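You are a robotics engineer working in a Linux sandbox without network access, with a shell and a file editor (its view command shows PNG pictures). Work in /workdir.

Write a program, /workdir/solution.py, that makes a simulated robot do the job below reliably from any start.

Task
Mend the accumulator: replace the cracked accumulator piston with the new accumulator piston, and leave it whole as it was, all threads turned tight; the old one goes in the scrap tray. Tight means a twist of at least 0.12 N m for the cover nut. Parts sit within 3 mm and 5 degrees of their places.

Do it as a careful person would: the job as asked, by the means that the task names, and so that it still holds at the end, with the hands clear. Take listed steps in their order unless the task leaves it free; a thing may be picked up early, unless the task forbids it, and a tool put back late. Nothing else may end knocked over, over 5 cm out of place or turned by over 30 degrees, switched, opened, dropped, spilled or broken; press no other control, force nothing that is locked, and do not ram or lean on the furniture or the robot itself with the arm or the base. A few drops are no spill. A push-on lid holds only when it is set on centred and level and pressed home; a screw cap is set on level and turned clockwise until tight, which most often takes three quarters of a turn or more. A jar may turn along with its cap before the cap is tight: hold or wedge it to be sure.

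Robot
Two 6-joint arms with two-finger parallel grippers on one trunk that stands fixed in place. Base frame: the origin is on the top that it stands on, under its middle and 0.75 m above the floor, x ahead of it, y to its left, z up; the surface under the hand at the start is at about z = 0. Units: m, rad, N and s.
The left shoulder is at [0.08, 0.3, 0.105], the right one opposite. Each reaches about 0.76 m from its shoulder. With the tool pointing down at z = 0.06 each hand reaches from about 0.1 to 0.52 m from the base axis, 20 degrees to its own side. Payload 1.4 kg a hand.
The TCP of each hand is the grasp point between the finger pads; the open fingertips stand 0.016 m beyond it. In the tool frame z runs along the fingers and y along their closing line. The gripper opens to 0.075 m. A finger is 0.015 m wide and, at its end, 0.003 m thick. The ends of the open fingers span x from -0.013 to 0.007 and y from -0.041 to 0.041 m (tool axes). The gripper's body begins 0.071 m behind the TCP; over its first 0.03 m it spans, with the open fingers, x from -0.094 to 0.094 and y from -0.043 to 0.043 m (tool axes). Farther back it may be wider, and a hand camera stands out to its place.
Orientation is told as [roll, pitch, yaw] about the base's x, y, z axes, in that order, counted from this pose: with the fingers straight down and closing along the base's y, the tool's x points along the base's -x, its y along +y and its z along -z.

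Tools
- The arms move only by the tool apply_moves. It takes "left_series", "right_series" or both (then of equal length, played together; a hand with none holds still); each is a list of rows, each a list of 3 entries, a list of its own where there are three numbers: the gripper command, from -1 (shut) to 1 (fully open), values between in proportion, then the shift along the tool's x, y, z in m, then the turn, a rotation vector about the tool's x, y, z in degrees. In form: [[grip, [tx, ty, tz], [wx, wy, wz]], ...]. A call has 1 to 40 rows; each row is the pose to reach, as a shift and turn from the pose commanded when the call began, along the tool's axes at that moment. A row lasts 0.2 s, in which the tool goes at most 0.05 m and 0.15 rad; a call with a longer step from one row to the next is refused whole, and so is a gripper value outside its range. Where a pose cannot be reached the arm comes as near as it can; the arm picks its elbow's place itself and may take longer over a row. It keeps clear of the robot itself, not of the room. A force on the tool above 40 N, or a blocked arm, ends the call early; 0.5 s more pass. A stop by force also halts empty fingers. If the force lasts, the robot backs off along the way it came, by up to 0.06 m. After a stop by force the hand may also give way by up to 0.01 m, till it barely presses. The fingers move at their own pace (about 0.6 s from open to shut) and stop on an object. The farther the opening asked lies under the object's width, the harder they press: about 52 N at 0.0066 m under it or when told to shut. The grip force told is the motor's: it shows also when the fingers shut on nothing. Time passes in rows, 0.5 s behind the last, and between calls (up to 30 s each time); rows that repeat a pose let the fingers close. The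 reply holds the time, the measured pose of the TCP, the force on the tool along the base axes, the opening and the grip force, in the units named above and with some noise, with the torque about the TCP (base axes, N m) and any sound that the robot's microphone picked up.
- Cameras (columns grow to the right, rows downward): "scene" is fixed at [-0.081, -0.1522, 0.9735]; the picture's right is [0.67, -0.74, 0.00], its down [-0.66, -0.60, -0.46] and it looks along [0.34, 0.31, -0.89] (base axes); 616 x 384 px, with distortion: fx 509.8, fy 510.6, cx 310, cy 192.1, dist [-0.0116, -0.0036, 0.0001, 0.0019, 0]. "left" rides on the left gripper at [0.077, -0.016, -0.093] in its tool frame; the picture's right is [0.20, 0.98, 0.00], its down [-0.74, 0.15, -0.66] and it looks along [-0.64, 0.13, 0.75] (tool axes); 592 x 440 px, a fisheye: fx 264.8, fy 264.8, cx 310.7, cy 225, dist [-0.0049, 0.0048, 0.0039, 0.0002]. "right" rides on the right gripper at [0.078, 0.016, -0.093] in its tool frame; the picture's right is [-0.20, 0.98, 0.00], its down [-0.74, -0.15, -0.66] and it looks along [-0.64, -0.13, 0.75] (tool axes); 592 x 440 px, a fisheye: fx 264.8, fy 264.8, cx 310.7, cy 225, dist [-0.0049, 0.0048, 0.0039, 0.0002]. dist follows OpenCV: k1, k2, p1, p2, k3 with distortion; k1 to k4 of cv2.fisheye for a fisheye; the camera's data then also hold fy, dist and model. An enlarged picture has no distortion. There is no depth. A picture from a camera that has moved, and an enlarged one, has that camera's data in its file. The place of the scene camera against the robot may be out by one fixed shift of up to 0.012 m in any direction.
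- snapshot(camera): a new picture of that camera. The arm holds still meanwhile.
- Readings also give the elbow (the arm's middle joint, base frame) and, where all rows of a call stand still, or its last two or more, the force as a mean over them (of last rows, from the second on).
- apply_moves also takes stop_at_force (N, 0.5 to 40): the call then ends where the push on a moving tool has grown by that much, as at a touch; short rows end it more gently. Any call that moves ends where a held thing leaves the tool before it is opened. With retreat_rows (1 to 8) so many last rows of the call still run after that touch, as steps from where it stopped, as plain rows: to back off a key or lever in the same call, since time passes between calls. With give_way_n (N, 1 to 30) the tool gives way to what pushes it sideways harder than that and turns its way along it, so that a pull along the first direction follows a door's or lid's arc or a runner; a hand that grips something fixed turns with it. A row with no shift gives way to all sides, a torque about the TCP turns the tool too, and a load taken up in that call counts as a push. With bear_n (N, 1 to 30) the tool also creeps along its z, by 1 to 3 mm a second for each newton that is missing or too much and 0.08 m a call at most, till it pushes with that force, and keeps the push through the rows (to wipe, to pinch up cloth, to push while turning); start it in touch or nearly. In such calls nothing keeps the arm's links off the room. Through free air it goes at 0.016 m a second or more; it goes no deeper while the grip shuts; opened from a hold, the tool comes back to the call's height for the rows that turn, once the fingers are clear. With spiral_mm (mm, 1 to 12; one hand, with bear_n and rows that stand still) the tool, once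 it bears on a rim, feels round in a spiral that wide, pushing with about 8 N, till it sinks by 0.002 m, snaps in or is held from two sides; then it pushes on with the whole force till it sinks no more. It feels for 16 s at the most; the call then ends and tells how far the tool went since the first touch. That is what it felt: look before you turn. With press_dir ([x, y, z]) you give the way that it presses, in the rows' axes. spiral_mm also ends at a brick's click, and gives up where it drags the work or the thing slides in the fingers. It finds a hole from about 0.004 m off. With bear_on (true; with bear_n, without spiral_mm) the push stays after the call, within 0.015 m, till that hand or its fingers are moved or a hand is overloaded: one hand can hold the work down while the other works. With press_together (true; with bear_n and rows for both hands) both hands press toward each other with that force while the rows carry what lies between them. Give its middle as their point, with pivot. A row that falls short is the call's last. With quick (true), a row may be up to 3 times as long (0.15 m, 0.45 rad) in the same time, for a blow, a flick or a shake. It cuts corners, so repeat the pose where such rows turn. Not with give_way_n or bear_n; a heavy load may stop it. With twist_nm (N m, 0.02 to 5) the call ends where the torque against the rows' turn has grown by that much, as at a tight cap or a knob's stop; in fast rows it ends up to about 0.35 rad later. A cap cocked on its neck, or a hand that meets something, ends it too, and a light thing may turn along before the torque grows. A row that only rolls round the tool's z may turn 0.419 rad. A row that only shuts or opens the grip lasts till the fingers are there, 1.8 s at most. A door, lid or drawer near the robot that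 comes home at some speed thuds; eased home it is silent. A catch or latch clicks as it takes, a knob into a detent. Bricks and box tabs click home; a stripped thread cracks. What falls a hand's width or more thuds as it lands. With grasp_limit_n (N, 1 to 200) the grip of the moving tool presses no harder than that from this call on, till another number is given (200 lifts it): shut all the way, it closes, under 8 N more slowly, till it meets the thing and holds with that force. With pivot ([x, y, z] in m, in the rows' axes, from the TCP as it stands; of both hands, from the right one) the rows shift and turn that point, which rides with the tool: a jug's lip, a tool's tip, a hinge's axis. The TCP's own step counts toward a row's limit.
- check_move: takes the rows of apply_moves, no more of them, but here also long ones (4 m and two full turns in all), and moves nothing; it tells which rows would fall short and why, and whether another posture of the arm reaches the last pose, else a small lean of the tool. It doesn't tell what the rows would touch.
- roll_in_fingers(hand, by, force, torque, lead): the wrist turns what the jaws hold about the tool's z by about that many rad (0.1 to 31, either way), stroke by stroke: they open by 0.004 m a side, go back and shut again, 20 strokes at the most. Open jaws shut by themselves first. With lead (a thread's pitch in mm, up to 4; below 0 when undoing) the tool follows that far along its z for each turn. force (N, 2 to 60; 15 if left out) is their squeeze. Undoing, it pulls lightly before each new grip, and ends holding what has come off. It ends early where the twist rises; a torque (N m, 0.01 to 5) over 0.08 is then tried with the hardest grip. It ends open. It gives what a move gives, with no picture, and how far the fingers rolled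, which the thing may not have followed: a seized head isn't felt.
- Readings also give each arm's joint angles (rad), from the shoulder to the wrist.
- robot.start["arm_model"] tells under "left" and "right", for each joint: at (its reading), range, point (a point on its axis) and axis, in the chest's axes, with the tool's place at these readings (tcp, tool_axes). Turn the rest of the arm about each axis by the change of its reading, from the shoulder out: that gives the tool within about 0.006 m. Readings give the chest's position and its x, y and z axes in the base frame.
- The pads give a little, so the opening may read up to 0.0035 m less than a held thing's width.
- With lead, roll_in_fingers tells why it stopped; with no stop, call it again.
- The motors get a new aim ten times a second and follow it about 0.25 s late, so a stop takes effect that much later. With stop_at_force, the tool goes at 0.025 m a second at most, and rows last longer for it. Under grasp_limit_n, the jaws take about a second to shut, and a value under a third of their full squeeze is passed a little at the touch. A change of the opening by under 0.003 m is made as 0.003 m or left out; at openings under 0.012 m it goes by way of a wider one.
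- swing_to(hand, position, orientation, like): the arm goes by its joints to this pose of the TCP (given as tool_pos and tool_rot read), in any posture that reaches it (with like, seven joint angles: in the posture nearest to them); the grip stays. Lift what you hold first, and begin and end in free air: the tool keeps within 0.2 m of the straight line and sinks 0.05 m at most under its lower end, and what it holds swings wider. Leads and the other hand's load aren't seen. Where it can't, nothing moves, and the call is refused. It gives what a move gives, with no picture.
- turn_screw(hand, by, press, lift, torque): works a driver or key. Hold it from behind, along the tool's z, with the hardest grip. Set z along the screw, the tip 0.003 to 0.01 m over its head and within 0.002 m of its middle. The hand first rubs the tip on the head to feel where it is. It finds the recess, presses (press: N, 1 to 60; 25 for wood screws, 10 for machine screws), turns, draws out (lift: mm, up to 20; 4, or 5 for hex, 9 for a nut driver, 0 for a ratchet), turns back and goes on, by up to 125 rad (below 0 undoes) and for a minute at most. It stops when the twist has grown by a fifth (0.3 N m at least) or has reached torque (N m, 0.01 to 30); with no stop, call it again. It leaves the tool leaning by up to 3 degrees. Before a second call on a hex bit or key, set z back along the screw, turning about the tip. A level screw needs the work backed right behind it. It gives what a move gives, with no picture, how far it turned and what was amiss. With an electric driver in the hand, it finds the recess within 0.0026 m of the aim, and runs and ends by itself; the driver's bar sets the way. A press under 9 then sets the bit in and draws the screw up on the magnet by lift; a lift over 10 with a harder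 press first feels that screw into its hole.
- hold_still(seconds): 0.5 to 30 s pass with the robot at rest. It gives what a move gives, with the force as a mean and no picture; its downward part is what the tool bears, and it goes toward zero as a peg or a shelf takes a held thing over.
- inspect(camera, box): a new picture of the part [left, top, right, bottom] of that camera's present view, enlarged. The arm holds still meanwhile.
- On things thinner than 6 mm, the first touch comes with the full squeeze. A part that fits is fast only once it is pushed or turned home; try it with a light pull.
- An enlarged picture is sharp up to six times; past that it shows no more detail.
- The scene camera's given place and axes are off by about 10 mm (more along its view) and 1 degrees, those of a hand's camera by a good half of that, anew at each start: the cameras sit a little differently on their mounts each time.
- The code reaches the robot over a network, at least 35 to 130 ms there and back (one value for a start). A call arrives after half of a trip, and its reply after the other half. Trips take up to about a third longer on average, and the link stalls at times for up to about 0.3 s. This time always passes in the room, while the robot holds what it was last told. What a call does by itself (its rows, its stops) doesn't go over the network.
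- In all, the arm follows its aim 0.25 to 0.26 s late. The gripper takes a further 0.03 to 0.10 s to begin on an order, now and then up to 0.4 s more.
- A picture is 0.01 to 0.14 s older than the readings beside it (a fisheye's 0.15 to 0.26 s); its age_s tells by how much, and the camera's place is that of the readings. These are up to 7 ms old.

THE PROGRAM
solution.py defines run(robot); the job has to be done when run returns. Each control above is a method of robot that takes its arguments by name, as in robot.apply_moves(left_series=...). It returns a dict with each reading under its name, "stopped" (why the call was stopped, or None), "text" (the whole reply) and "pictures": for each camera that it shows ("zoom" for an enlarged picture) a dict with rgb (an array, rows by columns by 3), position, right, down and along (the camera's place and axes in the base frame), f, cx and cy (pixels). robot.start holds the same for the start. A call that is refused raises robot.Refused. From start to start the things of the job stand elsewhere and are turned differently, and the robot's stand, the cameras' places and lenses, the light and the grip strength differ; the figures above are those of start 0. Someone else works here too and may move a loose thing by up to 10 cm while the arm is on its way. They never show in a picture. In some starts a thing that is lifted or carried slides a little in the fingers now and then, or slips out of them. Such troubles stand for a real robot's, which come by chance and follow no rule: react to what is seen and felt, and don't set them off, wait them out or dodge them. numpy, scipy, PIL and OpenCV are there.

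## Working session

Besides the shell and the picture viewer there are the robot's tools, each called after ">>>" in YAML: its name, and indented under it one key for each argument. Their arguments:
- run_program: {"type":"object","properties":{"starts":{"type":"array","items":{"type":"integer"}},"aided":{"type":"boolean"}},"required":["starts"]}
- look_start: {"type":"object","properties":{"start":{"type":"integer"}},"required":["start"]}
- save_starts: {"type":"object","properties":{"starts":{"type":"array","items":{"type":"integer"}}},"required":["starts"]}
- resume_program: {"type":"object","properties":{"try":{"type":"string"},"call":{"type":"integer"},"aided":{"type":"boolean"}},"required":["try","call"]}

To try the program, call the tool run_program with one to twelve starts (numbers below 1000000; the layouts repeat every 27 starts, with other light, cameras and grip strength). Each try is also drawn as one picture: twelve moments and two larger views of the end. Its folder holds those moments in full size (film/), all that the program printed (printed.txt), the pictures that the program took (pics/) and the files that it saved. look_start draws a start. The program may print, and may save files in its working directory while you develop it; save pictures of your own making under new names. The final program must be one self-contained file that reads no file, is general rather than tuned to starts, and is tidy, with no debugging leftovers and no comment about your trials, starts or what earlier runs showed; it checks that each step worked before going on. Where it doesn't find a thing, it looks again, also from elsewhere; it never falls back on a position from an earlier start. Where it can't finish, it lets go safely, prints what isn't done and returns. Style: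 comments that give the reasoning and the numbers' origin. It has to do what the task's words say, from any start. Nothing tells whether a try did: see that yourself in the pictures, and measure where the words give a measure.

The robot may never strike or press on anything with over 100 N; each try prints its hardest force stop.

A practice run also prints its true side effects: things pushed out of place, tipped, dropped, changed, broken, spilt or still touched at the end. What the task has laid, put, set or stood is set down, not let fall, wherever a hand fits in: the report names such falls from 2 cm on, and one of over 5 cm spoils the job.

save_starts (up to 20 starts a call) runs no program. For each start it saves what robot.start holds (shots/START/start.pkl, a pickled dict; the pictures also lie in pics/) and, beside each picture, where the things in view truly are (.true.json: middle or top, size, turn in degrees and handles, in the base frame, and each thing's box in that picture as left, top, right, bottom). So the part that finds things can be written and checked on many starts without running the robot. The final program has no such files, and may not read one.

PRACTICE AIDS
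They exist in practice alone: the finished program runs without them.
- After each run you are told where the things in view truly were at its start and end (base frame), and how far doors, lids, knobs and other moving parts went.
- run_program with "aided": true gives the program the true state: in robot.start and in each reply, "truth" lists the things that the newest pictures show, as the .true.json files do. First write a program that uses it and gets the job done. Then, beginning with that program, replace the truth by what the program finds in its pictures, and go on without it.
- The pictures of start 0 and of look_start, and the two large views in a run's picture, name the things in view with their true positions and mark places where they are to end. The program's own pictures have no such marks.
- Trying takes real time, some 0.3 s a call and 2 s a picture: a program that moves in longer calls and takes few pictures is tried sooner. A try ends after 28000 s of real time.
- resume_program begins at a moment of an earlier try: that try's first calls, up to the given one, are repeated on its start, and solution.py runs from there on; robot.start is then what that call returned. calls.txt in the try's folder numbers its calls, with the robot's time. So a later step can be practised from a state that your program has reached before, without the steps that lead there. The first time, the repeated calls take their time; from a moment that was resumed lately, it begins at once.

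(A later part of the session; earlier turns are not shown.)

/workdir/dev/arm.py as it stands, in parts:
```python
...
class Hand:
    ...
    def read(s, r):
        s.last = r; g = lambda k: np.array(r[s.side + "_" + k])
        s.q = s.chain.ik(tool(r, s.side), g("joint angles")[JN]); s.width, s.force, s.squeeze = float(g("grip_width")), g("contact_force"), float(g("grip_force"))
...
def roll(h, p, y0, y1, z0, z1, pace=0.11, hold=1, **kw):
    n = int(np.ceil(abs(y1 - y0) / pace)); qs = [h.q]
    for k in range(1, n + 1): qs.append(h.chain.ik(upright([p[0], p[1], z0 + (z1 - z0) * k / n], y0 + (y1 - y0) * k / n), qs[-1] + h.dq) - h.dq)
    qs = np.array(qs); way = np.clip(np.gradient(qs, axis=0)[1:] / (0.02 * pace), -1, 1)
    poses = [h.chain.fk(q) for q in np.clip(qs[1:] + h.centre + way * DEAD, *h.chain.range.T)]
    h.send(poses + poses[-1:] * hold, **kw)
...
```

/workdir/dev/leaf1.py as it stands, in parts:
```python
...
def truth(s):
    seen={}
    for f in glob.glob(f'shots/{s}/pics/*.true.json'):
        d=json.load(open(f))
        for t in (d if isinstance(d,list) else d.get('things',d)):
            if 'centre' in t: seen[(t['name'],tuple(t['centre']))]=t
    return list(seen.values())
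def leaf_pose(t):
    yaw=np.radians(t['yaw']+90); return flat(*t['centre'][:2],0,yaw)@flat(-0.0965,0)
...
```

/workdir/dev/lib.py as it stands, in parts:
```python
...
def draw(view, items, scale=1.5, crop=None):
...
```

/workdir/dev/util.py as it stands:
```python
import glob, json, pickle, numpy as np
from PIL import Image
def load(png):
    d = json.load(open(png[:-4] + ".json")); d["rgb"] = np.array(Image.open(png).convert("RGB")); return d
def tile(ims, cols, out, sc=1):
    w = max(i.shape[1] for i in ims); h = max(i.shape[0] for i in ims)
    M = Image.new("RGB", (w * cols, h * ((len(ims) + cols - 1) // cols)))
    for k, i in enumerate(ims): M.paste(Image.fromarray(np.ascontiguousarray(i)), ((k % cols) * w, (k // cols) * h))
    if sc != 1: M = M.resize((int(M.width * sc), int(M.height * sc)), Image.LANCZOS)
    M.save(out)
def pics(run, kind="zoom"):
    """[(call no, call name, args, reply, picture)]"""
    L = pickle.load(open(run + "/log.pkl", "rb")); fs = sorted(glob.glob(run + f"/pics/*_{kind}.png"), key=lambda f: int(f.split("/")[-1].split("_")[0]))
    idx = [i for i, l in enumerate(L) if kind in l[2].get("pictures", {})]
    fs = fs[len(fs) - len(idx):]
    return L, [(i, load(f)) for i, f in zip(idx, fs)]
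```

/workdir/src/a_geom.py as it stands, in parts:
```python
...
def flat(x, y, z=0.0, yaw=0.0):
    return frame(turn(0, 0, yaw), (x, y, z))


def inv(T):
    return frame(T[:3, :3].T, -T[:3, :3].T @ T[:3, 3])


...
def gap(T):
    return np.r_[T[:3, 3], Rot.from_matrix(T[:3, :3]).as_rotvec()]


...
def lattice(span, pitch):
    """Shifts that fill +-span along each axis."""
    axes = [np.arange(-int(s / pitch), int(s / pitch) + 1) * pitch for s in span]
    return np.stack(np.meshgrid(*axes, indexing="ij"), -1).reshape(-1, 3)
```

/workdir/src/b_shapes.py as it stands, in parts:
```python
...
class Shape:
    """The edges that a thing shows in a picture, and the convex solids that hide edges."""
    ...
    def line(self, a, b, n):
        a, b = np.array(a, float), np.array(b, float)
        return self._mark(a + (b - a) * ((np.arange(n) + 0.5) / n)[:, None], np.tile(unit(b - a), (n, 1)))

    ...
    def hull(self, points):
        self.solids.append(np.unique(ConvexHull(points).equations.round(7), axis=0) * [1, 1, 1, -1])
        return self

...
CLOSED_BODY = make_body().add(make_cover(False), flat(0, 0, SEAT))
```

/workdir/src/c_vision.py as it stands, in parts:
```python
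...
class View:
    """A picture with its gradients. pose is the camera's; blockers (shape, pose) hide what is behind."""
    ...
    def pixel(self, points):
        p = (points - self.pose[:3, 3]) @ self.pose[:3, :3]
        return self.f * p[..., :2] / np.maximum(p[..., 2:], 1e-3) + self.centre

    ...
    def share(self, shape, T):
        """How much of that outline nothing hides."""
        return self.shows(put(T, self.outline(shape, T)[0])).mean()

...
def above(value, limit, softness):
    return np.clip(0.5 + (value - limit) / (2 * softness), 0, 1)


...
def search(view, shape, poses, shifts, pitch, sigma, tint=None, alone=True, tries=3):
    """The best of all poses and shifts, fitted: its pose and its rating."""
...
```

>>> run_program:
  starts: [0,1,2,3,4,5,6,7,8,9,10,11]
  aided: true

```text
start 0: the program ran to its end; ended at 8 s after 3 calls; force stops 0; side effects: none; picture: runs/026_start0/film.png
truly, at the start (base frame, m): new accumulator piston middle [0.131, 0.0, 0.022], turned -3.0 degrees; accumulator cover middle [0.248, 0.13, 0.067], turned -90.0 degrees; cover nut middle [0.288, 0.13, 0.065], turned -90.0 degrees; cover nut middle [0.208, 0.176, 0.065], turned -90.0 degrees; cover nut middle [0.209, 0.084, 0.065], turned -90.0 degrees; scrap tray top [0.258, -0.073, 0.004], turned -5.0 degrees; pump cover middle [0.31, -0.3, 0.012], turned -90.0 degrees; leaflet middle [0.526, 0.196, 0.133], turned -92.0 degrees; outer rotor middle [0.2, -0.325, 0.006], turned -90.0 degrees; pump dowel middle [0.355, -0.505, 0.017], turned -90.0 degrees; leaflet middle [0.564, -0.47, 0.133], turned -90.0 degrees; pump body middle [0.235, -0.47, 0.018], turned -90.0 degrees; pump dowel middle [0.355, -0.545, 0.017], turned -90.0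 degrees; scrap tray middle [0.258, -0.073, 0.014], turned -5.0 degrees; pump screw middle [0.355, -0.585, 0.014], turned -90.0 degrees; pump screw middle [0.355, -0.625, 0.014], turned -90.0 degrees
truly, at the end (base frame, m): new accumulator piston middle [0.131, 0.0, 0.022], turned -3.0 degrees; accumulator cover middle [0.248, 0.13, 0.067], turned -90.0 degrees; cover nut middle [0.288, 0.13, 0.065], turned -90.0 degrees; cover nut middle [0.208, 0.176, 0.065], turned -90.0 degrees; cover nut middle [0.209, 0.084, 0.065], turned -90.0 degrees; scrap tray top [0.258, -0.073, 0.004], turned -5.0 degrees; pump body middle [0.235, -0.47, 0.018], turned -90.0 degrees; outer rotor middle [0.2, -0.325, 0.006], turned -90.0 degrees; pump cover middle [0.31, -0.3, 0.012], turned -90.0 degrees; pump dowel middle [0.355, -0.505, 0.017], turned -90.0 degrees; pump dowel middle [0.355, -0.545, 0.017], turned -90.0 degrees; cross screwdriver middle [0.24, -0.695, 0.015], turned -110.0 degrees; inner rotor middle [0.365, 0.65, 0.028], turned -92.0 degrees; leaflet middle [0.564, -0.47, 0.133], turned -90.0 degrees; leaflet middle [0.526, 0.196, 0.133], turned -92.0 degrees; scrap tray middle [0.258, -0.073, 0.014], turned -5.0 degrees

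start 1: the program ran to its end; ended at 7 s after 3 calls; force stops 0; side effects: none; picture: runs/026_start1/film.png
truly, at the start (base frame, m): new accumulator piston middle [0.106, 0.099, 0.022], turned 72.0 degrees; accumulator cover middle [0.248, 0.13, 0.067], turned -90.0 degrees; cover nut middle [0.288, 0.13, 0.065], turned -90.0 degrees; cover nut middle [0.208, 0.176, 0.065], turned -90.0 degrees; cover nut middle [0.209, 0.084, 0.065], turned -90.0 degrees; scrap tray top [0.266, -0.053, 0.004], turned 41.0 degrees; pump cover middle [0.31, -0.3, 0.012], turned -90.0 degrees; outer rotor middle [0.2, -0.325, 0.006], turned -90.0 degrees; leaflet middle [0.564, -0.47, 0.133], turned -90.0 degrees; pump dowel middle [0.355, -0.505, 0.017], turned -90.0 degrees; pump body middle [0.235, -0.47, 0.018], turned -90.0 degrees; leaflet middle [0.552, 0.072, 0.133], turned -93.0 degrees; pump dowel middle [0.355, -0.545, 0.017], turned -90.0 degrees; scrap tray middle [0.266, -0.053, 0.014], turned 41.0 degrees; pump screw middle [0.355, -0.585, 0.014], turned -90.0 degrees; pump screw middle [0.355, -0.625, 0.014], turned -90.0 degrees
truly, at the end (base frame, m): new accumulator piston middle [0.106, 0.099, 0.022], turned 72.0 degrees; accumulator cover middle [0.248, 0.13, 0.067], turned -90.0 degrees; cover nut middle [0.288, 0.13, 0.065], turned -90.0 degrees; cover nut middle [0.208, 0.176, 0.065], turned -90.0 degrees; cover nut middle [0.209, 0.084, 0.065], turned -90.0 degrees; scrap tray top [0.266, -0.053, 0.004], turned 41.0 degrees; pump body middle [0.235, -0.47, 0.018], turned -90.0 degrees; outer rotor middle [0.2, -0.325, 0.006], turned -90.0 degrees; pump cover middle [0.31, -0.3, 0.012], turned -90.0 degrees; pump dowel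 middle [0.355, -0.505, 0.017], turned -90.0 degrees; pump dowel middle [0.355, -0.545, 0.017], turned -90.0 degrees; pump screw middle [0.355, -0.585, 0.014], turned -90.0 degrees; inner rotor middle [0.365, 0.65, 0.028], turned -92.0 degrees; cross screwdriver middle [0.24, -0.695, 0.015], turned -110.0 degrees; leaflet middle [0.564, -0.47, 0.133], turned -90.0 degrees; scrap tray middle [0.266, -0.053, 0.014], turned 41.0 degrees

start 2: the program ran to its end; ended at 7 s after 3 calls; force stops 0; side effects: none; picture: runs/026_start2/film.png
truly, at the start (base frame, m): new accumulator piston middle [0.09, -0.07, 0.022], turned -17.0 degrees; accumulator cover middle [0.298, 0.03, 0.067], turned -90.0 degrees; cover nut middle [0.338, 0.03, 0.065], turned -90.0 degrees; cover nut middle [0.258, 0.076, 0.065], turned -90.0 degrees; cover nut middle [0.259, -0.016, 0.065], turned -90.0 degrees; scrap tray top [0.42, 0.066, 0.004], turned -36.0 degrees; pump cover middle [0.36, -0.4, 0.012], turned -90.0 degrees; outer rotor middle [0.25, -0.425, 0.006], turned -90.0 degrees; scrap tray middle [0.42, 0.066, 0.014], turned -36.0 degrees; inner rotor middle [0.415, 0.55, 0.028], turned -92.0 degrees; pump body middle [0.285, -0.57, 0.018], turned -90.0 degrees; pump dowel middle [0.405, -0.605, 0.017], turned -90.0 degrees; leaflet middle [0.614, 0.03, 0.133], turned -90.0 degrees; leaflet middle [0.614, -0.57, 0.133], turned -90.0 degrees; pump dowel middle [0.405, -0.645, 0.017], turned -90.0 degrees; pump screw middle [0.405, -0.685, 0.014], turned -90.0 degrees
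truly, at the end (base frame, m): new accumulator piston middle [0.09, -0.07, 0.022], turned -17.0 degrees; accumulator cover middle [0.298, 0.03, 0.067], turned -90.0 degrees; cover nut middle [0.338, 0.03, 0.065], turned -90.0 degrees; cover nut middle [0.258, 0.076, 0.065], turned -90.0 degrees; cover nut middle [0.259, -0.016, 0.065], turned -90.0 degrees; scrap tray top [0.42, 0.066, 0.004], turned -36.0 degrees; outer rotor middle [0.25, -0.425, 0.006], turned -90.0 degrees; pump cover middle [0.36, -0.4, 0.012], turned -90.0 degrees; pump body middle [0.285, -0.57, 0.018], turned -90.0 degrees; inner rotor middle [0.415, 0.55, 0.028], turned -92.0 degrees; pump dowel middle [0.405, -0.605, 0.017], turned -90.0 degrees; pump dowel middle [0.405, -0.645, 0.017], turned -90.0 degrees; leaflet middle [0.614, -0.57, 0.133], turned -90.0 degrees; cross screwdriver middle [0.29, -0.795, 0.015], turned -110.0 degrees; scrap tray middle [0.42, 0.066, 0.014], turned -36.0 degrees

start 3: the program ran to its end; ended at 8 s after 3 calls; force stops 0; side effects: none; picture: runs/026_start3/film.png
truly, at the start (base frame, m): new accumulator piston middle [0.411, 0.205, 0.022], turned 92.0 degrees; accumulator cover middle [0.298, 0.08, 0.067], turned -90.0 degrees; cover nut middle [0.338, 0.08, 0.065], turned -90.0 degrees; cover nut middle [0.258, 0.126, 0.065], turned -90.0 degrees; cover nut middle [0.259, 0.034, 0.065], turned -90.0 degrees; scrap tray top [0.328, -0.021, 0.004], turned 8.0 degrees; pump cover middle [0.36, -0.35, 0.012], turned -90.0 degrees; outer rotor middle [0.25, -0.375, 0.006], turned -90.0 degrees; leaflet middle [0.59, 0.121, 0.133], turned -87.0 degrees; pump body middle [0.285, -0.52, 0.018], turned -90.0 degrees; pump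 dowel middle [0.405, -0.555, 0.017], turned -90.0 degrees; scrap tray middle [0.328, -0.021, 0.014], turned 8.0 degrees; leaflet middle [0.614, -0.52, 0.133], turned -90.0 degrees; pump dowel middle [0.405, -0.595, 0.017], turned -90.0 degrees; inner rotor middle [0.415, 0.6, 0.028], turned -92.0 degrees; pump screw middle [0.405, -0.635, 0.014], turned -90.0 degrees
truly, at the end (base frame, m): new accumulator piston middle [0.411, 0.205, 0.022], turned 92.0 degrees; accumulator cover middle [0.298, 0.08, 0.067], turned -90.0 degrees; cover nut middle [0.338, 0.08, 0.065], turned -90.0 degrees; cover nut middle [0.258, 0.126, 0.065], turned -90.0 degrees; cover nut middle [0.259, 0.034, 0.065], turned -90.0 degrees; scrap tray top [0.328, -0.021, 0.004], turned 8.0 degrees; outer rotor middle [0.25, -0.375, 0.006], turned -90.0 degrees; pump body middle [0.285, -0.52, 0.018], turned -90.0 degrees; pump cover middle [0.36, -0.35, 0.012], turned -90.0 degrees; pump dowel middle [0.405, -0.555, 0.017], turned -90.0 degrees; pump dowel middle [0.405, -0.595, 0.017], turned -90.0 degrees; inner rotor middle [0.415, 0.6, 0.028], turned -92.0 degrees; cross screwdriver middle [0.29, -0.745, 0.015], turned -110.0 degrees; leaflet middle [0.614, -0.52, 0.133], turned -90.0 degrees; scrap tray middle [0.328, -0.021, 0.014], turned 8.0 degrees

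start 4: the program ran to its end; ended at 7 s after 3 calls; force stops 0; side effects: none; picture: runs/026_start4/film.png
truly, at the start (base frame, m): new accumulator piston middle [0.304, -0.057, 0.022], turned 126.0 degrees; accumulator cover middle [0.298, 0.08, 0.067], turned -90.0 degrees; cover nut middle [0.338, 0.08, 0.065], turned -90.0 degrees; cover nut middle [0.258, 0.126, 0.065], turned -90.0 degrees; cover nut middle [0.259, 0.034, 0.065], turned -90.0 degrees; scrap tray top [0.401, 0.101, 0.004], turned 84.0 degrees; pump cover middle [0.36, -0.35, 0.012], turned -90.0 degrees; outer rotor middle [0.25, -0.375, 0.006], turned -90.0 degrees; scrap tray middle [0.401, 0.101, 0.014], turned 84.0 degrees; pump body middle [0.285, -0.52, 0.018], turned -90.0 degrees; pump dowel middle [0.405, -0.555, 0.017], turned -90.0 degrees; leaflet middle [0.594, 0.052, 0.133], turned -91.0 degrees; leaflet middle [0.614, -0.52, 0.133], turned -90.0 degrees; pump dowel middle [0.405, -0.595, 0.017], turned -90.0 degrees; inner rotor middle [0.415, 0.6, 0.028], turned -92.0 degrees; pump screw middle [0.405, -0.635, 0.014], turned -90.0 degrees
truly, at the end (base frame, m): new accumulator piston middle [0.304, -0.057, 0.022], turned 126.0 degrees; accumulator cover middle [0.298, 0.08, 0.067], turned -90.0 degrees; cover nut middle [0.338, 0.08, 0.065], turned -90.0 degrees; cover nut middle [0.258, 0.126, 0.065], turned -90.0 degrees; cover nut middle [0.259, 0.034, 0.065], turned -90.0 degrees; scrap tray top [0.401, 0.101, 0.004], turned 84.0 degrees; outer rotor middle [0.25, -0.375, 0.006], turned -90.0 degrees; pump body middle [0.285, -0.52, 0.018], turned -90.0 degrees; pump cover middle [0.36, -0.35, 0.012], turned -90.0 degrees; pump dowel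 middle [0.405, -0.555, 0.017], turned -90.0 degrees; pump dowel middle [0.405, -0.595, 0.017], turned -90.0 degrees; inner rotor middle [0.415, 0.6, 0.028], turned -92.0 degrees; scrap tray middle [0.401, 0.101, 0.014], turned 84.0 degrees; cross screwdriver middle [0.29, -0.745, 0.015], turned -110.0 degrees; leaflet middle [0.614, -0.52, 0.133], turned -90.0 degrees

start 5: the program ran to its end; ended at 7 s after 3 calls; force stops 0; side effects: none; picture: runs/026_start5/film.png
truly, at the start (base frame, m): new accumulator piston middle [0.213, 0.318, 0.022], turned 35.0 degrees; accumulator cover middle [0.198, 0.18, 0.067], turned -90.0 degrees; cover nut middle [0.238, 0.18, 0.065], turned -90.0 degrees; cover nut middle [0.158, 0.226, 0.065], turned -90.0 degrees; cover nut middle [0.159, 0.134, 0.065], turned -90.0 degrees; scrap tray top [0.27, 0.0, 0.004], turned -90.0 degrees; leaflet middle [0.514, -0.42, 0.133], turned -90.0 degrees; pump cover middle [0.26, -0.25, 0.012], turned -90.0 degrees; leaflet middle [0.456, 0.179, 0.133], turned -90.0 degrees; pump dowel middle [0.305, -0.455, 0.017], turned -90.0 degrees; pump dowel middle [0.305, -0.495, 0.017], turned -90.0 degrees; pump body middle [0.185, -0.42, 0.018], turned -90.0 degrees; outer rotor middle [0.15, -0.275, 0.006], turned -90.0 degrees; pump screw middle [0.305, -0.535, 0.014], turned -90.0 degrees; pump screw middle [0.305, -0.575, 0.014], turned -90.0 degrees; scrap tray middle [0.27, 0.0, 0.014], turned -90.0 degrees
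truly, at the end (base frame, m): new accumulator piston middle [0.213, 0.318, 0.022], turned 35.0 degrees; accumulator cover middle [0.198, 0.18, 0.067], turned -90.0 degrees; cover nut middle [0.238, 0.18, 0.065], turned -90.0 degrees; cover nut middle [0.158, 0.226, 0.065], turned -90.0 degrees; cover nut middle [0.159, 0.134, 0.065], turned -90.0 degrees; scrap tray top [0.27, 0.0, 0.004], turned -90.0 degrees; pump body middle [0.185, -0.42, 0.018], turned -90.0 degrees; pump dowel middle [0.305, -0.455, 0.017], turned -90.0 degrees; pump dowel middle [0.305, -0.495, 0.017], turned -90.0 degrees; pump screw middle [0.305, -0.535, 0.014], turned -90.0 degrees; outer rotor middle [0.15, -0.275, 0.006], turned -90.0 degrees; pump cover middle [0.26, -0.25, 0.012], turned -90.0 degrees; pump screw middle [0.305, -0.575, 0.014], turned -90.0 degrees; leaflet middle [0.514, -0.42, 0.133], turned -90.0 degrees; cross screwdriver middle [0.19, -0.645, 0.015], turned -110.0 degrees; leaflet middle [0.456, 0.179, 0.133], turned -90.0 degrees

start 6: the program ran to its end; ended at 7 s after 3 calls; force stops 0; side effects: none; picture: runs/026_start6/film.png
truly, at the start (base frame, m): new accumulator piston middle [0.348, -0.027, 0.022], turned -148.0 degrees; accumulator cover middle [0.248, 0.08, 0.067], turned -90.0 degrees; cover nut middle [0.288, 0.08, 0.065], turned -90.0 degrees; cover nut middle [0.208, 0.126, 0.065], turned -90.0 degrees; cover nut middle [0.209, 0.034, 0.065], turned -90.0 degrees; scrap tray top [0.217, -0.083, 0.004], turned -157.0 degrees; pump cover middle [0.31, -0.35, 0.012], turned -90.0 degrees; leaflet middle [0.542, 0.11, 0.133], turned -95.0 degrees; outer rotor middle [0.2, -0.375, 0.006], turned -90.0 degrees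; leaflet middle [0.564, -0.52, 0.133], turned -90.0 degrees; pump dowel middle [0.355, -0.555, 0.017], turned -90.0 degrees; pump body middle [0.235, -0.52, 0.018], turned -90.0 degrees; scrap tray middle [0.217, -0.083, 0.014], turned -157.0 degrees; pump dowel middle [0.355, -0.595, 0.017], turned -90.0 degrees; inner rotor middle [0.365, 0.6, 0.028], turned -92.0 degrees; pump screw middle [0.355, -0.635, 0.014], turned -90.0 degrees
truly, at the end (base frame, m): new accumulator piston middle [0.348, -0.027, 0.022], turned -148.0 degrees; accumulator cover middle [0.248, 0.08, 0.067], turned -90.0 degrees; cover nut middle [0.288, 0.08, 0.065], turned -90.0 degrees; cover nut middle [0.208, 0.126, 0.065], turned -90.0 degrees; cover nut middle [0.209, 0.034, 0.065], turned -90.0 degrees; scrap tray top [0.217, -0.083, 0.004], turned -157.0 degrees; outer rotor middle [0.2, -0.375, 0.006], turned -90.0 degrees; pump body middle [0.235, -0.52, 0.018], turned -90.0 degrees; pump cover middle [0.31, -0.35, 0.012], turned -90.0 degrees; pump dowel middle [0.355, -0.555, 0.017], turned -90.0 degrees; pump dowel middle [0.355, -0.595, 0.017], turned -90.0 degrees; inner rotor middle [0.365, 0.6, 0.028], turned -92.0 degrees; leaflet middle [0.564, -0.52, 0.133], turned -90.0 degrees; scrap tray middle [0.217, -0.083, 0.014], turned -157.0 degrees; cross screwdriver middle [0.24, -0.745, 0.015], turned -110.0 degrees; leaflet middle [0.542, 0.11, 0.133], turned -95.0 degrees

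start 7: the program ran to its end; ended at 7 s after 3 calls; force stops 0; side effects: none; picture: runs/026_start7/film.png
truly, at the start (base frame, m): new accumulator piston middle [0.211, 0.21, 0.022], turned -128.0 degrees; accumulator cover middle [0.298, 0.08, 0.067], turned -90.0 degrees; cover nut middle [0.338, 0.08, 0.065], turned -90.0 degrees; cover nut middle [0.258, 0.126, 0.065], turned -90.0 degrees; cover nut middle [0.259, 0.034, 0.065], turned -90.0 degrees; scrap tray top [0.37, -0.1, 0.004], turned -90.0 degrees; leaflet middle [0.507, 0.211, 0.133], turned -99.0 degrees; pump cover middle [0.36, -0.35, 0.012], turned -90.0 degrees; outer rotor middle [0.25, -0.375, 0.006], turned -90.0 degrees; scrap tray middle [0.37, -0.1, 0.014], turned -90.0 degrees; pump body middle [0.285, -0.52, 0.018], turned -90.0 degrees; pump dowel middle [0.405, -0.555, 0.017], turned -90.0 degrees; leaflet middle [0.614, -0.52, 0.133], turned -90.0 degrees; pump dowel middle [0.405, -0.595, 0.017], turned -90.0 degrees; inner rotor middle [0.415, 0.6, 0.028], turned -92.0 degrees; pump screw middle [0.405, -0.635, 0.014], turned -90.0 degrees
truly, at the end (base frame, m): new accumulator piston middle [0.211, 0.21, 0.022], turned -128.0 degrees; accumulator cover middle [0.298, 0.08, 0.067], turned -90.0 degrees; cover nut middle [0.338, 0.08, 0.065], turned -90.0 degrees; cover nut middle [0.258, 0.126, 0.065], turned -90.0 degrees; cover nut middle [0.259, 0.034, 0.065], turned -90.0 degrees; scrap tray top [0.37, -0.1, 0.004], turned -90.0 degrees; outer rotor middle [0.25, -0.375, 0.006], turned -90.0 degrees; pump body middle [0.285, -0.52, 0.018], turned -90.0 degrees; pump cover middle [0.36, -0.35, 0.012], turned -90.0 degrees; pump dowel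 middle [0.405, -0.555, 0.017], turned -90.0 degrees; pump dowel middle [0.405, -0.595, 0.017], turned -90.0 degrees; inner rotor middle [0.415, 0.6, 0.028], turned -92.0 degrees; leaflet middle [0.507, 0.211, 0.133], turned -99.0 degrees; scrap tray middle [0.37, -0.1, 0.014], turned -90.0 degrees; cross screwdriver middle [0.29, -0.745, 0.015], turned -110.0 degrees; leaflet middle [0.614, -0.52, 0.133], turned -90.0 degrees

start 8: the program ran to its end; ended at 7 s after 3 calls; force stops 0; side effects: none; picture: runs/026_start8/film.png
truly, at the start (base frame, m): new accumulator piston middle [0.087, 0.147, 0.022], turned -133.0 degrees; accumulator cover middle [0.198, 0.03, 0.067], turned -90.0 degrees; cover nut middle [0.238, 0.03, 0.065], turned -90.0 degrees; cover nut middle [0.158, 0.076, 0.065], turned -90.0 degrees; cover nut middle [0.159, -0.016, 0.065], turned -90.0 degrees; scrap tray top [0.103, -0.141, 0.004], turned 11.0 degrees; leaflet middle [0.43, 0.149, 0.133], turned -99.0 degrees; pump cover middle [0.26, -0.4, 0.012], turned -90.0 degrees; inner rotor middle [0.315, 0.55, 0.028], turned -92.0 degrees; leaflet middle [0.514, -0.57, 0.133], turned -90.0 degrees; outer rotor middle [0.15, -0.425, 0.006], turned -90.0 degrees; pump dowel middle [0.305, -0.605, 0.017], turned -90.0 degrees; scrap tray middle [0.103, -0.141, 0.014], turned 11.0 degrees; pump body middle [0.185, -0.57, 0.018], turned -90.0 degrees; pump dowel middle [0.305, -0.645, 0.017], turned -90.0 degrees; pump screw middle [0.305, -0.685, 0.014], turned -90.0 degrees
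truly, at the end (base frame, m): new accumulator piston middle [0.087, 0.147, 0.022], turned -133.0 degrees; accumulator cover middle [0.198, 0.03, 0.067], turned -90.0 degrees; cover nut middle [0.238, 0.03, 0.065], turned -90.0 degrees; cover nut middle [0.158, 0.076, 0.065], turned -90.0 degrees; cover nut middle [0.159, -0.016, 0.065], turned -90.0 degrees; scrap tray top [0.103, -0.141, 0.004], turned 11.0 degrees; pump cover middle [0.26, -0.4, 0.012], turned -90.0 degrees; outer rotor middle [0.15, -0.425, 0.006], turned -90.0 degrees; inner rotor middle [0.315, 0.55, 0.028], turned -92.0 degrees; pump body middle [0.185, -0.57, 0.018], turned -90.0 degrees; leaflet middle [0.43, 0.149, 0.133], turned -99.0 degrees; leaflet middle [0.514, -0.57, 0.133], turned -90.0 degrees; scrap tray middle [0.103, -0.141, 0.014], turned 11.0 degrees; cross screwdriver middle [0.19, -0.795, 0.015], turned -110.0 degrees

start 9: the program ran to its end; ended at 7 s after 3 calls; force stops 0; side effects: none; picture: runs/026_start9/film.png
truly, at the start (base frame, m): new accumulator piston middle [0.149, -0.16, 0.022], turned -38.0 degrees; accumulator cover middle [0.197, -0.013, 0.067], turned -135.0 degrees; cover nut middle [0.225, -0.041, 0.065], turned -135.0 degrees; cover nut middle [0.201, 0.048, 0.065], turned -135.0 degrees; cover nut middle [0.136, -0.017, 0.065], turned -135.0 degrees; scrap tray top [0.322, -0.06, 0.004], turned 164.0 degrees; leaflet middle [0.426, -0.238, 0.133], turned -135.0 degrees; inner rotor middle [0.647, 0.272, 0.028], turned -137.0 degrees; scrap tray middle [0.322, -0.06, 0.014], turned 164.0 degrees
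truly, at the end (base frame, m): new accumulator piston middle [0.149, -0.16, 0.022], turned -38.0 degrees; accumulator cover middle [0.197, -0.013, 0.067], turned -135.0 degrees; cover nut middle [0.225, -0.041, 0.065], turned -135.0 degrees; cover nut middle [0.201, 0.048, 0.065], turned -135.0 degrees; cover nut middle [0.136, -0.017, 0.065], turned -135.0 degrees; scrap tray top [0.322, -0.06, 0.004], turned 164.0 degrees; leaflet middle [0.426, -0.238, 0.133], turned -135.0 degrees; leaflet middle [-0.004, -0.66, 0.133], turned -135.0 degrees; pump cover middle [-0.064, -0.361, 0.012], turned -135.0 degrees

start 10: the program ran to its end; ended at 8 s after 3 calls; force stops 0; side effects: none; picture: runs/026_start10/film.png
truly, at the start (base frame, m): new accumulator piston middle [0.195, 0.111, 0.022], turned 32.0 degrees; accumulator cover middle [0.298, -0.02, 0.067], turned -90.0 degrees; cover nut middle [0.338, -0.02, 0.065], turned -90.0 degrees; cover nut middle [0.258, 0.026, 0.065], turned -90.0 degrees; cover nut middle [0.259, -0.066, 0.065], turned -90.0 degrees; scrap tray top [0.412, 0.027, 0.004], turned 164.0 degrees; pump cover middle [0.36, -0.45, 0.012], turned -90.0 degrees; inner rotor middle [0.415, 0.5, 0.028], turned -92.0 degrees; outer rotor middle [0.25, -0.475, 0.006], turned -90.0 degrees; scrap tray middle [0.412, 0.027, 0.014], turned 164.0 degrees; leaflet middle [0.616, -0.044, 0.133], turned -89.0 degrees; pump body middle [0.285, -0.62, 0.018], turned -90.0 degrees; pump dowel middle [0.405, -0.655, 0.017], turned -90.0 degrees; leaflet middle [0.614, -0.62, 0.133], turned -90.0 degrees; pump dowel middle [0.405, -0.695, 0.017], turned -90.0 degrees
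truly, at the end (base frame, m): new accumulator piston middle [0.195, 0.111, 0.022], turned 32.0 degrees; accumulator cover middle [0.298, -0.02, 0.067], turned -90.0 degrees; cover nut middle [0.338, -0.02, 0.065], turned -90.0 degrees; cover nut middle [0.258, 0.026, 0.065], turned -90.0 degrees; cover nut middle [0.259, -0.066, 0.065], turned -90.0 degrees; scrap tray top [0.412, 0.027, 0.004], turned 164.0 degrees; outer rotor middle [0.25, -0.475, 0.006], turned -90.0 degrees; pump cover middle [0.36, -0.45, 0.012], turned -90.0 degrees; inner rotor middle [0.415, 0.5, 0.028], turned -92.0 degrees; pump body middle [0.285, -0.62, 0.018], turned -90.0 degrees; pump dowel middle [0.405, -0.655, 0.017], turned -90.0 degrees; pump dowel middle [0.405, -0.695, 0.017], turned -90.0 degrees

start 11: the program ran to its end; ended at 7 s after 3 calls; force stops 0; side effects: none; picture: runs/026_start11/film.png
truly, at the start (base frame, m): new accumulator piston middle [0.108, 0.1, 0.022], turned -155.0 degrees; accumulator cover middle [0.248, 0.08, 0.067], turned -90.0 degrees; cover nut middle [0.288, 0.08, 0.065], turned -90.0 degrees; cover nut middle [0.208, 0.126, 0.065], turned -90.0 degrees; cover nut middle [0.209, 0.034, 0.065], turned -90.0 degrees; scrap tray top [0.179, -0.069, 0.004], turned 64.0 degrees; pump cover middle [0.31, -0.35, 0.012], turned -90.0 degrees; outer rotor middle [0.2, -0.375, 0.006], turned -90.0 degrees; leaflet middle [0.488, 0.11, 0.133], turned -80.0 degrees; leaflet middle [0.564, -0.52, 0.133], turned -90.0 degrees; pump dowel middle [0.355, -0.555, 0.017], turned -90.0 degrees; pump body middle [0.235, -0.52, 0.018], turned -90.0 degrees; pump dowel middle [0.355, -0.595, 0.017], turned -90.0 degrees; inner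 rotor middle [0.365, 0.6, 0.028], turned -92.0 degrees; scrap tray middle [0.179, -0.069, 0.014], turned 64.0 degrees; pump screw middle [0.355, -0.635, 0.014], turned -90.0 degrees
truly, at the end (base frame, m): new accumulator piston middle [0.108, 0.1, 0.022], turned -155.0 degrees; accumulator cover middle [0.248, 0.08, 0.067], turned -90.0 degrees; cover nut middle [0.288, 0.08, 0.065], turned -90.0 degrees; cover nut middle [0.208, 0.126, 0.065], turned -90.0 degrees; cover nut middle [0.209, 0.034, 0.065], turned -90.0 degrees; scrap tray top [0.179, -0.069, 0.004], turned 64.0 degrees; outer rotor middle [0.2, -0.375, 0.006], turned -90.0 degrees; pump cover middle [0.31, -0.35, 0.012], turned -90.0 degrees; pump body middle [0.235, -0.52, 0.018], turned -90.0 degrees; pump dowel middle [0.355, -0.555, 0.017], turned -90.0 degrees; pump dowel middle [0.355, -0.595, 0.017], turned -90.0 degrees; inner rotor middle [0.365, 0.6, 0.028], turned -92.0 degrees; leaflet middle [0.564, -0.52, 0.133], turned -90.0 degrees; scrap tray middle [0.179, -0.069, 0.014], turned 64.0 degrees; leaflet middle [0.488, 0.11, 0.133], turned -80.0 degrees; cross screwdriver middle [0.24, -0.745, 0.015], turned -110.0 degrees
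```

```bash
cd /workdir; grep -l "180       sight 0.41/0.84" runs/025_*/trace.txt; R=$(dirname $(grep -l "180       sight 0.41/0.84" runs/025_*/trace.txt)); python3 - <<E
exec(open('/workdir/dev/lib.py').read())
L,P=pics('$R'); P=dict(P); ims=[]
v=View(P[180],L[180][2]['view']); s=L[180][2]['searches'][0]
ims.append(draw(v,[],1.3)); ims.append(draw(v,[(CLOSED_BODY,s['T'],(0,255,0))],1.3))
for k in (0,2,5,8): ims.append(cv2.resize(pics('runs/026_start%d'%k,'scene')[1][-1][1]['rgb'],None,fx=1.25,fy=1.25))
tile(ims,2,'v/a.png')
E
```

```text
runs/025_start12/trace.txt
```

View /workdir/v/a.png

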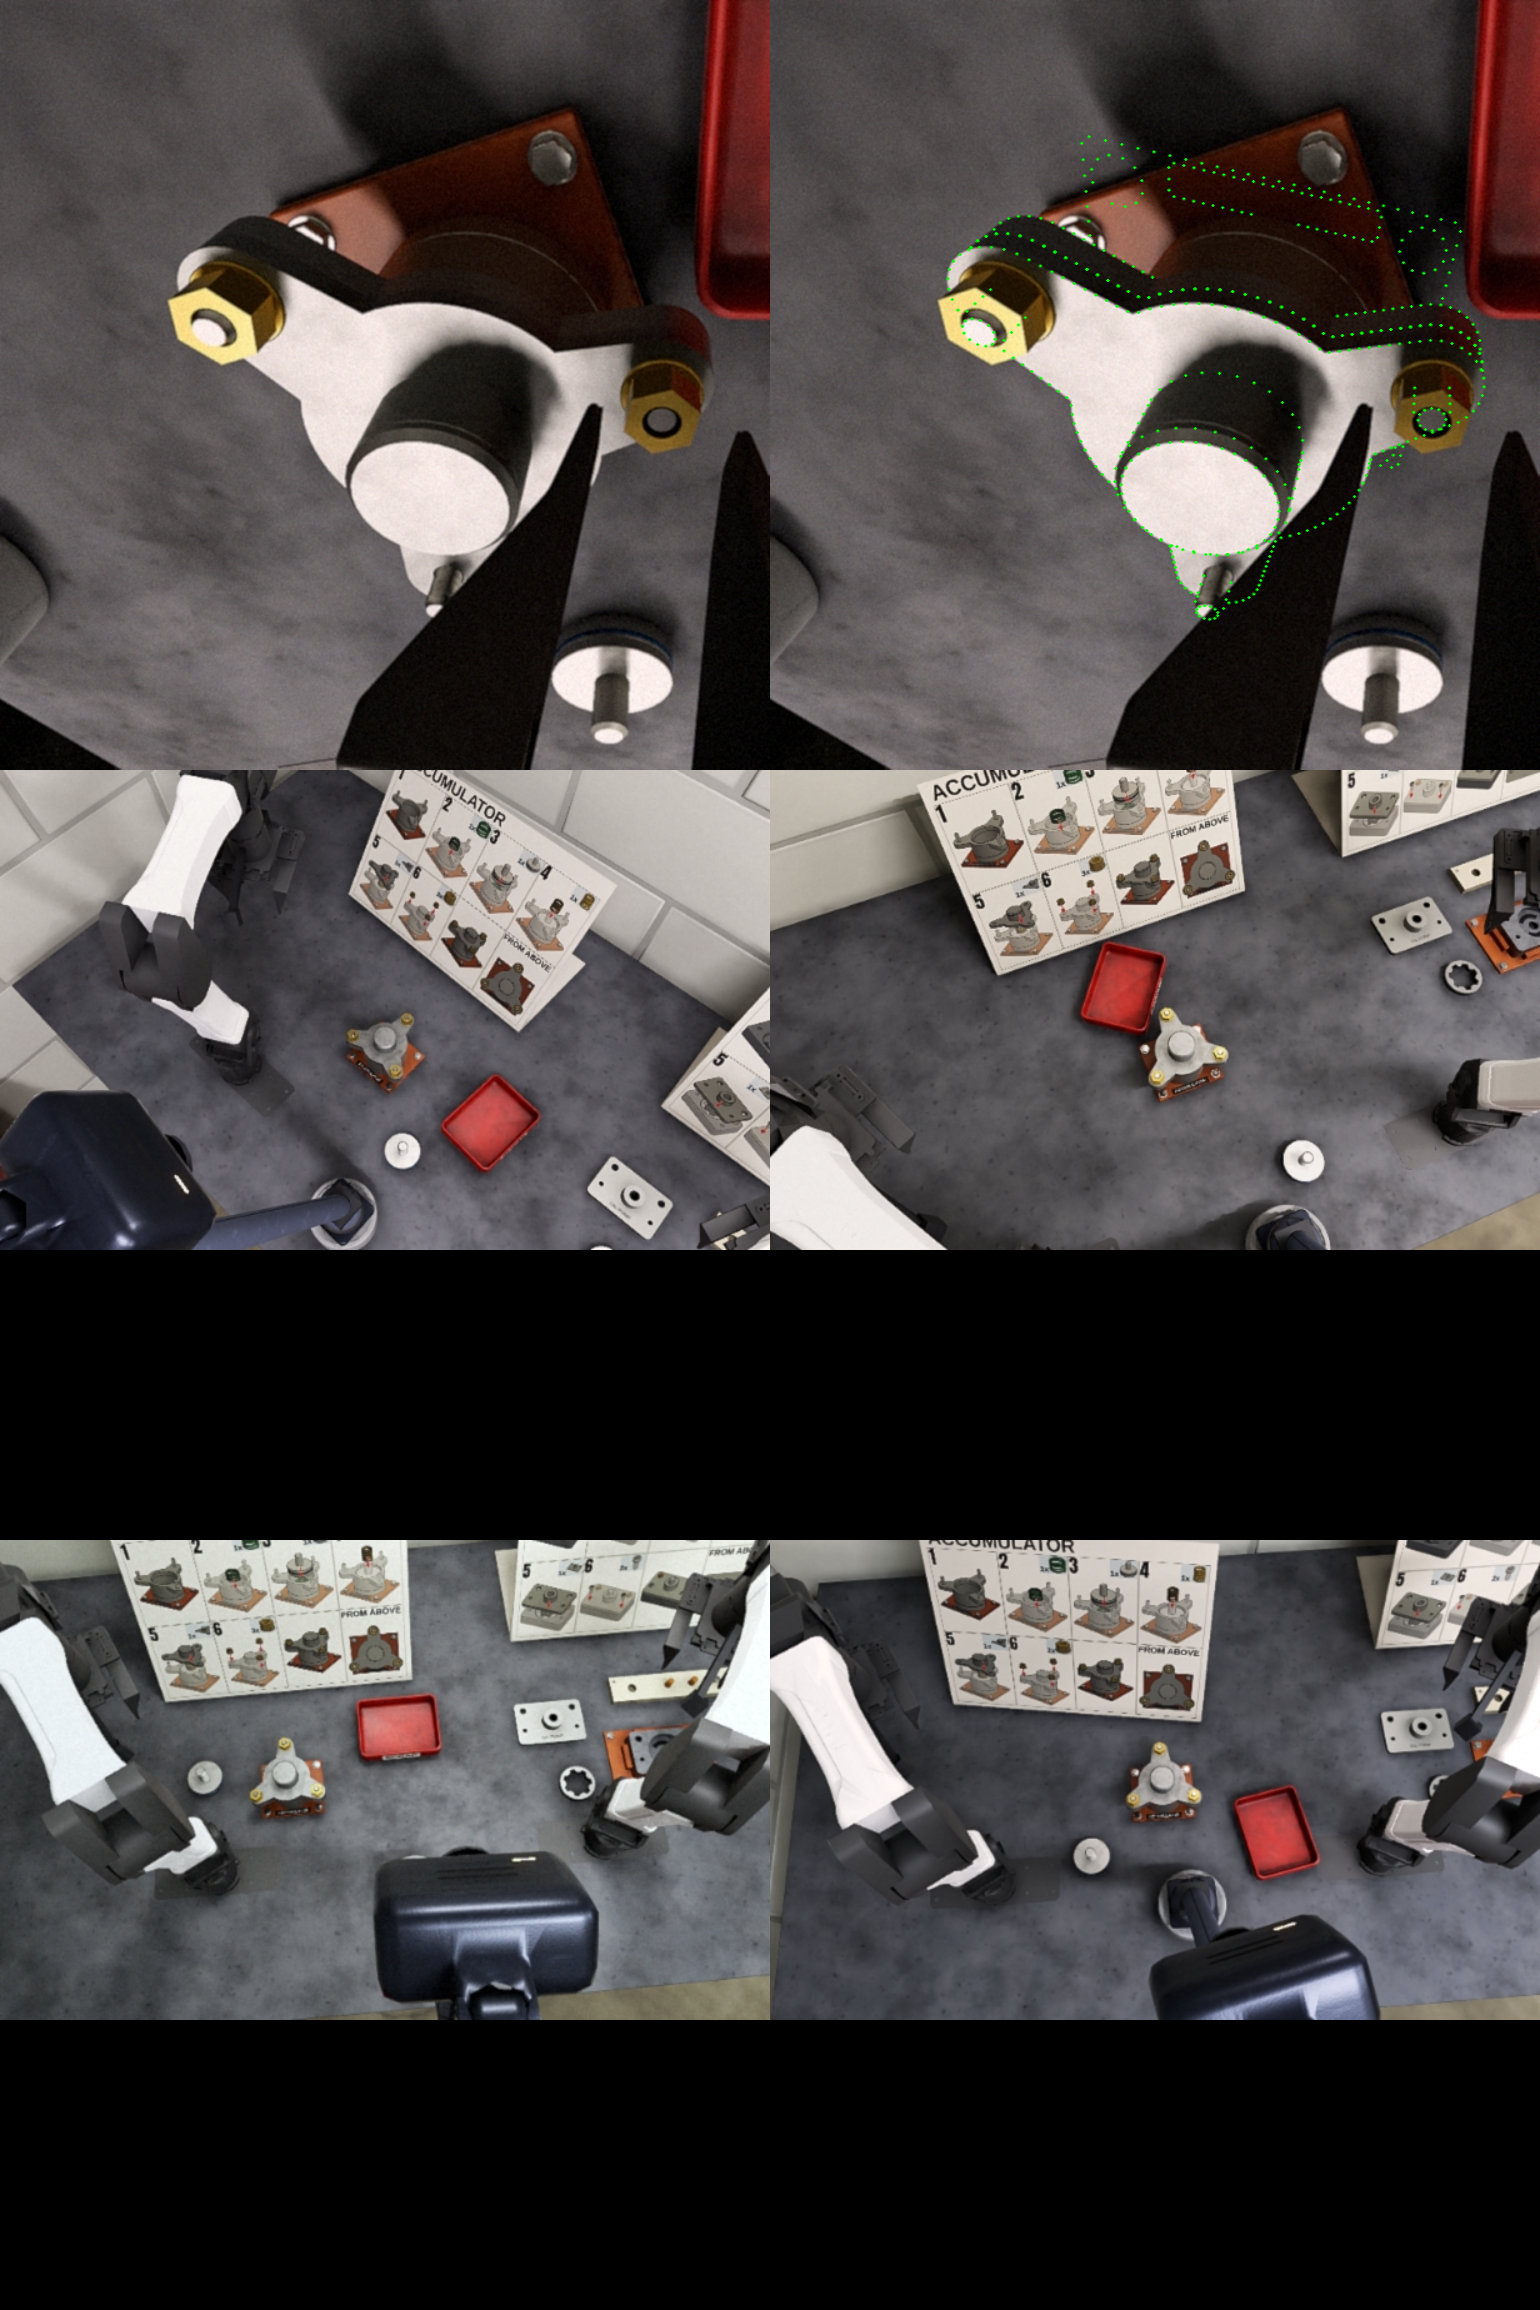

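```bash
cd /workdir; for d in runs/025_* runs/022_*; do echo $d $(grep -m1 "scene acc" $d/trace.txt | cut -d' ' -f4,10) $(grep -m1 "anchor" $d/trace.txt | cut -d' ' -f3) $(grep "true accumulator cover" $d/trace.txt | sed -n '1p;$p' | sed 's/.*\] //'); done
```

```text
runs/025_start1 0.77 1.1 0.66 -90.0 0 -90.0 0
runs/025_start11 0.86 -0.8 0.72 -90.0 0 -90.0 0
runs/025_start12 0.79 -120.2 0.59 -90.0 0 -90.0 1
runs/025_start13 0.66 -1.2 0.73 -90.0 0 -90.0 0
runs/025_start15 0.80 -0.7 0.76 -90.0 0 -90.0 0
runs/025_start18 0.78 0.4 0.68 -90.0 0 -90.0 0
runs/025_start2 0.82 -0.9 0.76 -90.0 0 -90.0 0
runs/025_start3 0.66 0.8 0.67 -90.0 0 -90.0 0
runs/025_start4 0.80 0.8 0.76 -90.0 0 -90.0 0
runs/025_start6 0.76 0.5 0.70 -90.0 0 -90.0 0
runs/025_start7 0.81 -0.1 0.75 -90.0 0 -90.0 0
runs/025_start8 0.83 -0.2 0.82 -90.0 0 6.0 0
runs/022_start0 0.74 0.8 0.71 -90.0 0 -90.0 0
runs/022_start10 0.75 -0.2 0.76 -90.0 0 -120.0 0
runs/022_start14 0.79 -0.2 0.67 -90.0 0 -90.0 0
runs/022_start22 0.76 -0.9 0.77 -90.0 0 -90.0 0
runs/022_start5 0.77 0.9 0.72 -90.0 0 -11.0 0
runs/022_start9 0.82 -45.0 0.70 -135.0 0 -135.0 0
```

```bash
cd /workdir; cat > dev/leaf3.py <<'E'
exec(open('/workdir/dev/leaf1.py').read().split("if __name__")[0])
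import time
def make_leaflet():
    face = np.array([(-0.0765, -0.21, 0.002), (-0.0765, 0.21, 0.002), (0.0765, 0.21, 0.265), (0.0765, -0.21, 0.265)])
    shape = Shape(0.002).hull(np.r_[face, [(0.117, -0.21, 0), (0.117, 0.21, 0)]])
    for a, b, n in zip(face, np.roll(face, -1, 0), (70, 30, 20, 30)):
        shape.line(a, b, n)
    return shape
LEAFLET=make_leaflet()
def paper(light, red, yellow): return above(light, 1.6, 0.2)*above(0.12,np.hypot(red,yellow),0.04)
ims=[]
cases=[(s,pics('runs/026_start%d'%s,'scene')[1][-1][1]) for s in range(12)]+[(s,pickle.load(open(f'shots/{s}/start.pkl','rb'))['pictures']['scene']) for s in range(12,27)]
for s,p in cases:
    t0=time.time(); v=View(p); T=[leaf_pose(t)@flat(0.0765,0) for t in truth(s) if t['name']=='leaflet']
    out=[]
    turns=[flat(0.3,0,0,a) for a in np.arange(-24,25)*0.05]
    for k in range(3):
        F,r=search(v,LEAFLET,turns,lattice((0.4,0.8,0),0.012),0.012,(0.01,0.01,0.002,0.003,0.003,0.05),paper,False)
        d=min((gap(inv(X)@F) for X in T),key=lambda g:np.linalg.norm(g[:2]))
        out.append('%.2f/%.2f (%4.0f %4.0f %3.0f)'%(r,v.share(LEAFLET,F),d[0]*1000,d[1]*1000,np.degrees(d[5])))
        v.blockers.append((LEAFLET,flat(0,0,0.005)@F@flat(-0.01,0)))
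    print(s,*out,'%.1f'%(time.time()-t0),flush=True)
E
timeout 550 python3 dev/leaf3.py
```

```text
0 0.58/0.91 ( -14    3  -4) 0.57/0.62 (-117  544 -61) 0.43/0.37 (-156  403 -59) 10.2
1 0.50/0.75 (  -3   -1   1) 0.44/0.58 (   9    1   1) 0.53/0.13 (   8    2   0) 10.0
2 0.61/0.81 (  11  -21  -1) 0.60/0.54 (   4  -29  -1) 0.54/0.03 (   6  -30  -3) 10.1
3 0.93/0.98 ( -24  -10   2) 0.68/0.82 (-419  363 -68) 0.67/1.00 (-488  190 -71) 9.4
4 0.77/0.84 (  -1    9   1) 0.57/0.76 (-224  603 -54) 0.54/0.56 (   8   15   1) 10.4
5 0.59/0.79 (   2   -2   2) 0.38/0.34 (   2  -42  -8) 0.42/0.17 (  -4  -47  -6) 10.3
6 0.67/0.79 (   1   -9   0) 0.43/0.71 (  76   12  69) 0.40/0.37 (   6   -6 -14) 9.9
7 0.71/1.00 (   8    3  -0) 0.56/0.52 (   9  -18  -0) 0.48/0.39 (  11  -53  -0) 9.9
8 0.85/0.85 (  12   -7  -0) 0.47/0.59 (  -1   -8  -2) 0.42/0.39 (  -1   -8   3) 10.0
9 0.63/0.79 ( -22   -3  -0) 0.60/0.62 ( 104 -513  92) 0.46/0.80 ( -11 -300 114) 10.7
10 0.79/0.95 (   4    1   0) 0.63/0.59 (  -1   12  -0) 0.51/0.19 (   3   51  -2) 10.8
11 0.58/0.73 (  16   -3  -1) 0.49/0.33 (  12   -1  -7) 0.46/0.15 (   6  -11  -5) 9.9
12 0.62/0.77 (  -8  -10   0) 0.43/0.27 (  -3   -6  -5) 0.47/0.46 ( -12   -1  -8) 10.8
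13 0.63/0.88 (-288  412 -28) 0.46/1.00 (-255  142 -74) 0.45/1.00 ( 145  -40 -52) 10.1
14 0.66/0.83 (  15   28  -1) 0.40/0.14 (  24   79  -6) 0.43/0.01 (  22   78  -4) 10.9
15 0.65/0.85 (  -2    1  -1) 0.45/0.67 ( -13    2  -2) 0.42/0.27 ( -17    1  -5) 10.1
16 0.56/0.93 (  -2    9   1) 0.49/0.84 (-257   -2  67) 0.29/0.67 ( -12   10   1) 10.6
17 0.51/0.74 (   1  -49  -0) 0.42/0.17 (  -4  -43  -1) 0.41/0.43 (  -0   -4  -9) 10.2
18 0.73/1.00 ( -14   13   1) 0.49/0.47 ( -13 -129   1) 0.37/0.47 (  -5   10 -16) 10.9
19 0.56/0.79 (   7    2   1) 0.45/0.52 (   1   14  -5) 0.41/0.21 (  -1    5  -8) 10.7
20 0.49/0.87 (  10  -16  -1) 0.40/0.93 (-390  240 -41) 0.39/0.47 (  37   59 -27) 11.1
21 0.56/0.79 (  23   15   1) 0.44/0.67 (-116   30   6) 0.39/0.23 (  31   68  -2) 11.9
22 0.60/0.77 (  12   -3  -2) 0.48/0.44 (   6    4  -7) 0.44/0.00 (   6    4  -7) 11.9
23 0.58/0.93 (   5    7   0) 0.36/0.88 (-297  101  54) 0.32/0.62 (-342  140  47) 11.6
24 0.49/0.74 (  -4    6   1) 0.44/1.00 (-354  240  71) 0.39/0.00 (  58   16   9) 12.3
25 0.64/0.81 (   2  -19  -0) 0.50/1.00 (-241  135  64) 0.49/0.00 (  -1  -18   0) 12.1
26 0.51/0.90 (  -4  -42   1) 0.42/0.83 (-300  318 -41) 0.39/0.47 ( -13  -38  -4) 12.0
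```

```bash
cd /workdir; cat > dev/top.py <<'E'
exec(open('/workdir/dev/leaf1.py').read().split("if __name__")[0])
ims=[]
for s in (0,3,4,8,9,10):
    p=pics('runs/026_start%d'%s,'scene')[1][-1][1]; v=View(p)
    X,Y=np.meshgrid(np.arange(0.8,-0.2,-0.003),np.arange(0.9,-0.7,-0.003),indexing='ij')
    uv=v.pixel(np.stack([X,Y,0*X],-1)); im=cv2.remap(v.rgb,uv.astype(np.float32),None,cv2.INTER_LINEAR)
    for y in (0.7,0.6,0.5,0.3,0,-0.3): c=int((0.9-y)/0.003); im[::4,c]=(0,255,0)
    for x in (0.6,0.4,0.06): c=int((0.8-x)/0.003); im[c,::4]=(0,255,0)
    cv2.putText(im,str(s),(5,25),0,0.8,(0,255,0),2); ims.append(im)
tile(ims,3,'v/a.png')
E
python3 dev/top.py
```

```text
(no output)
```

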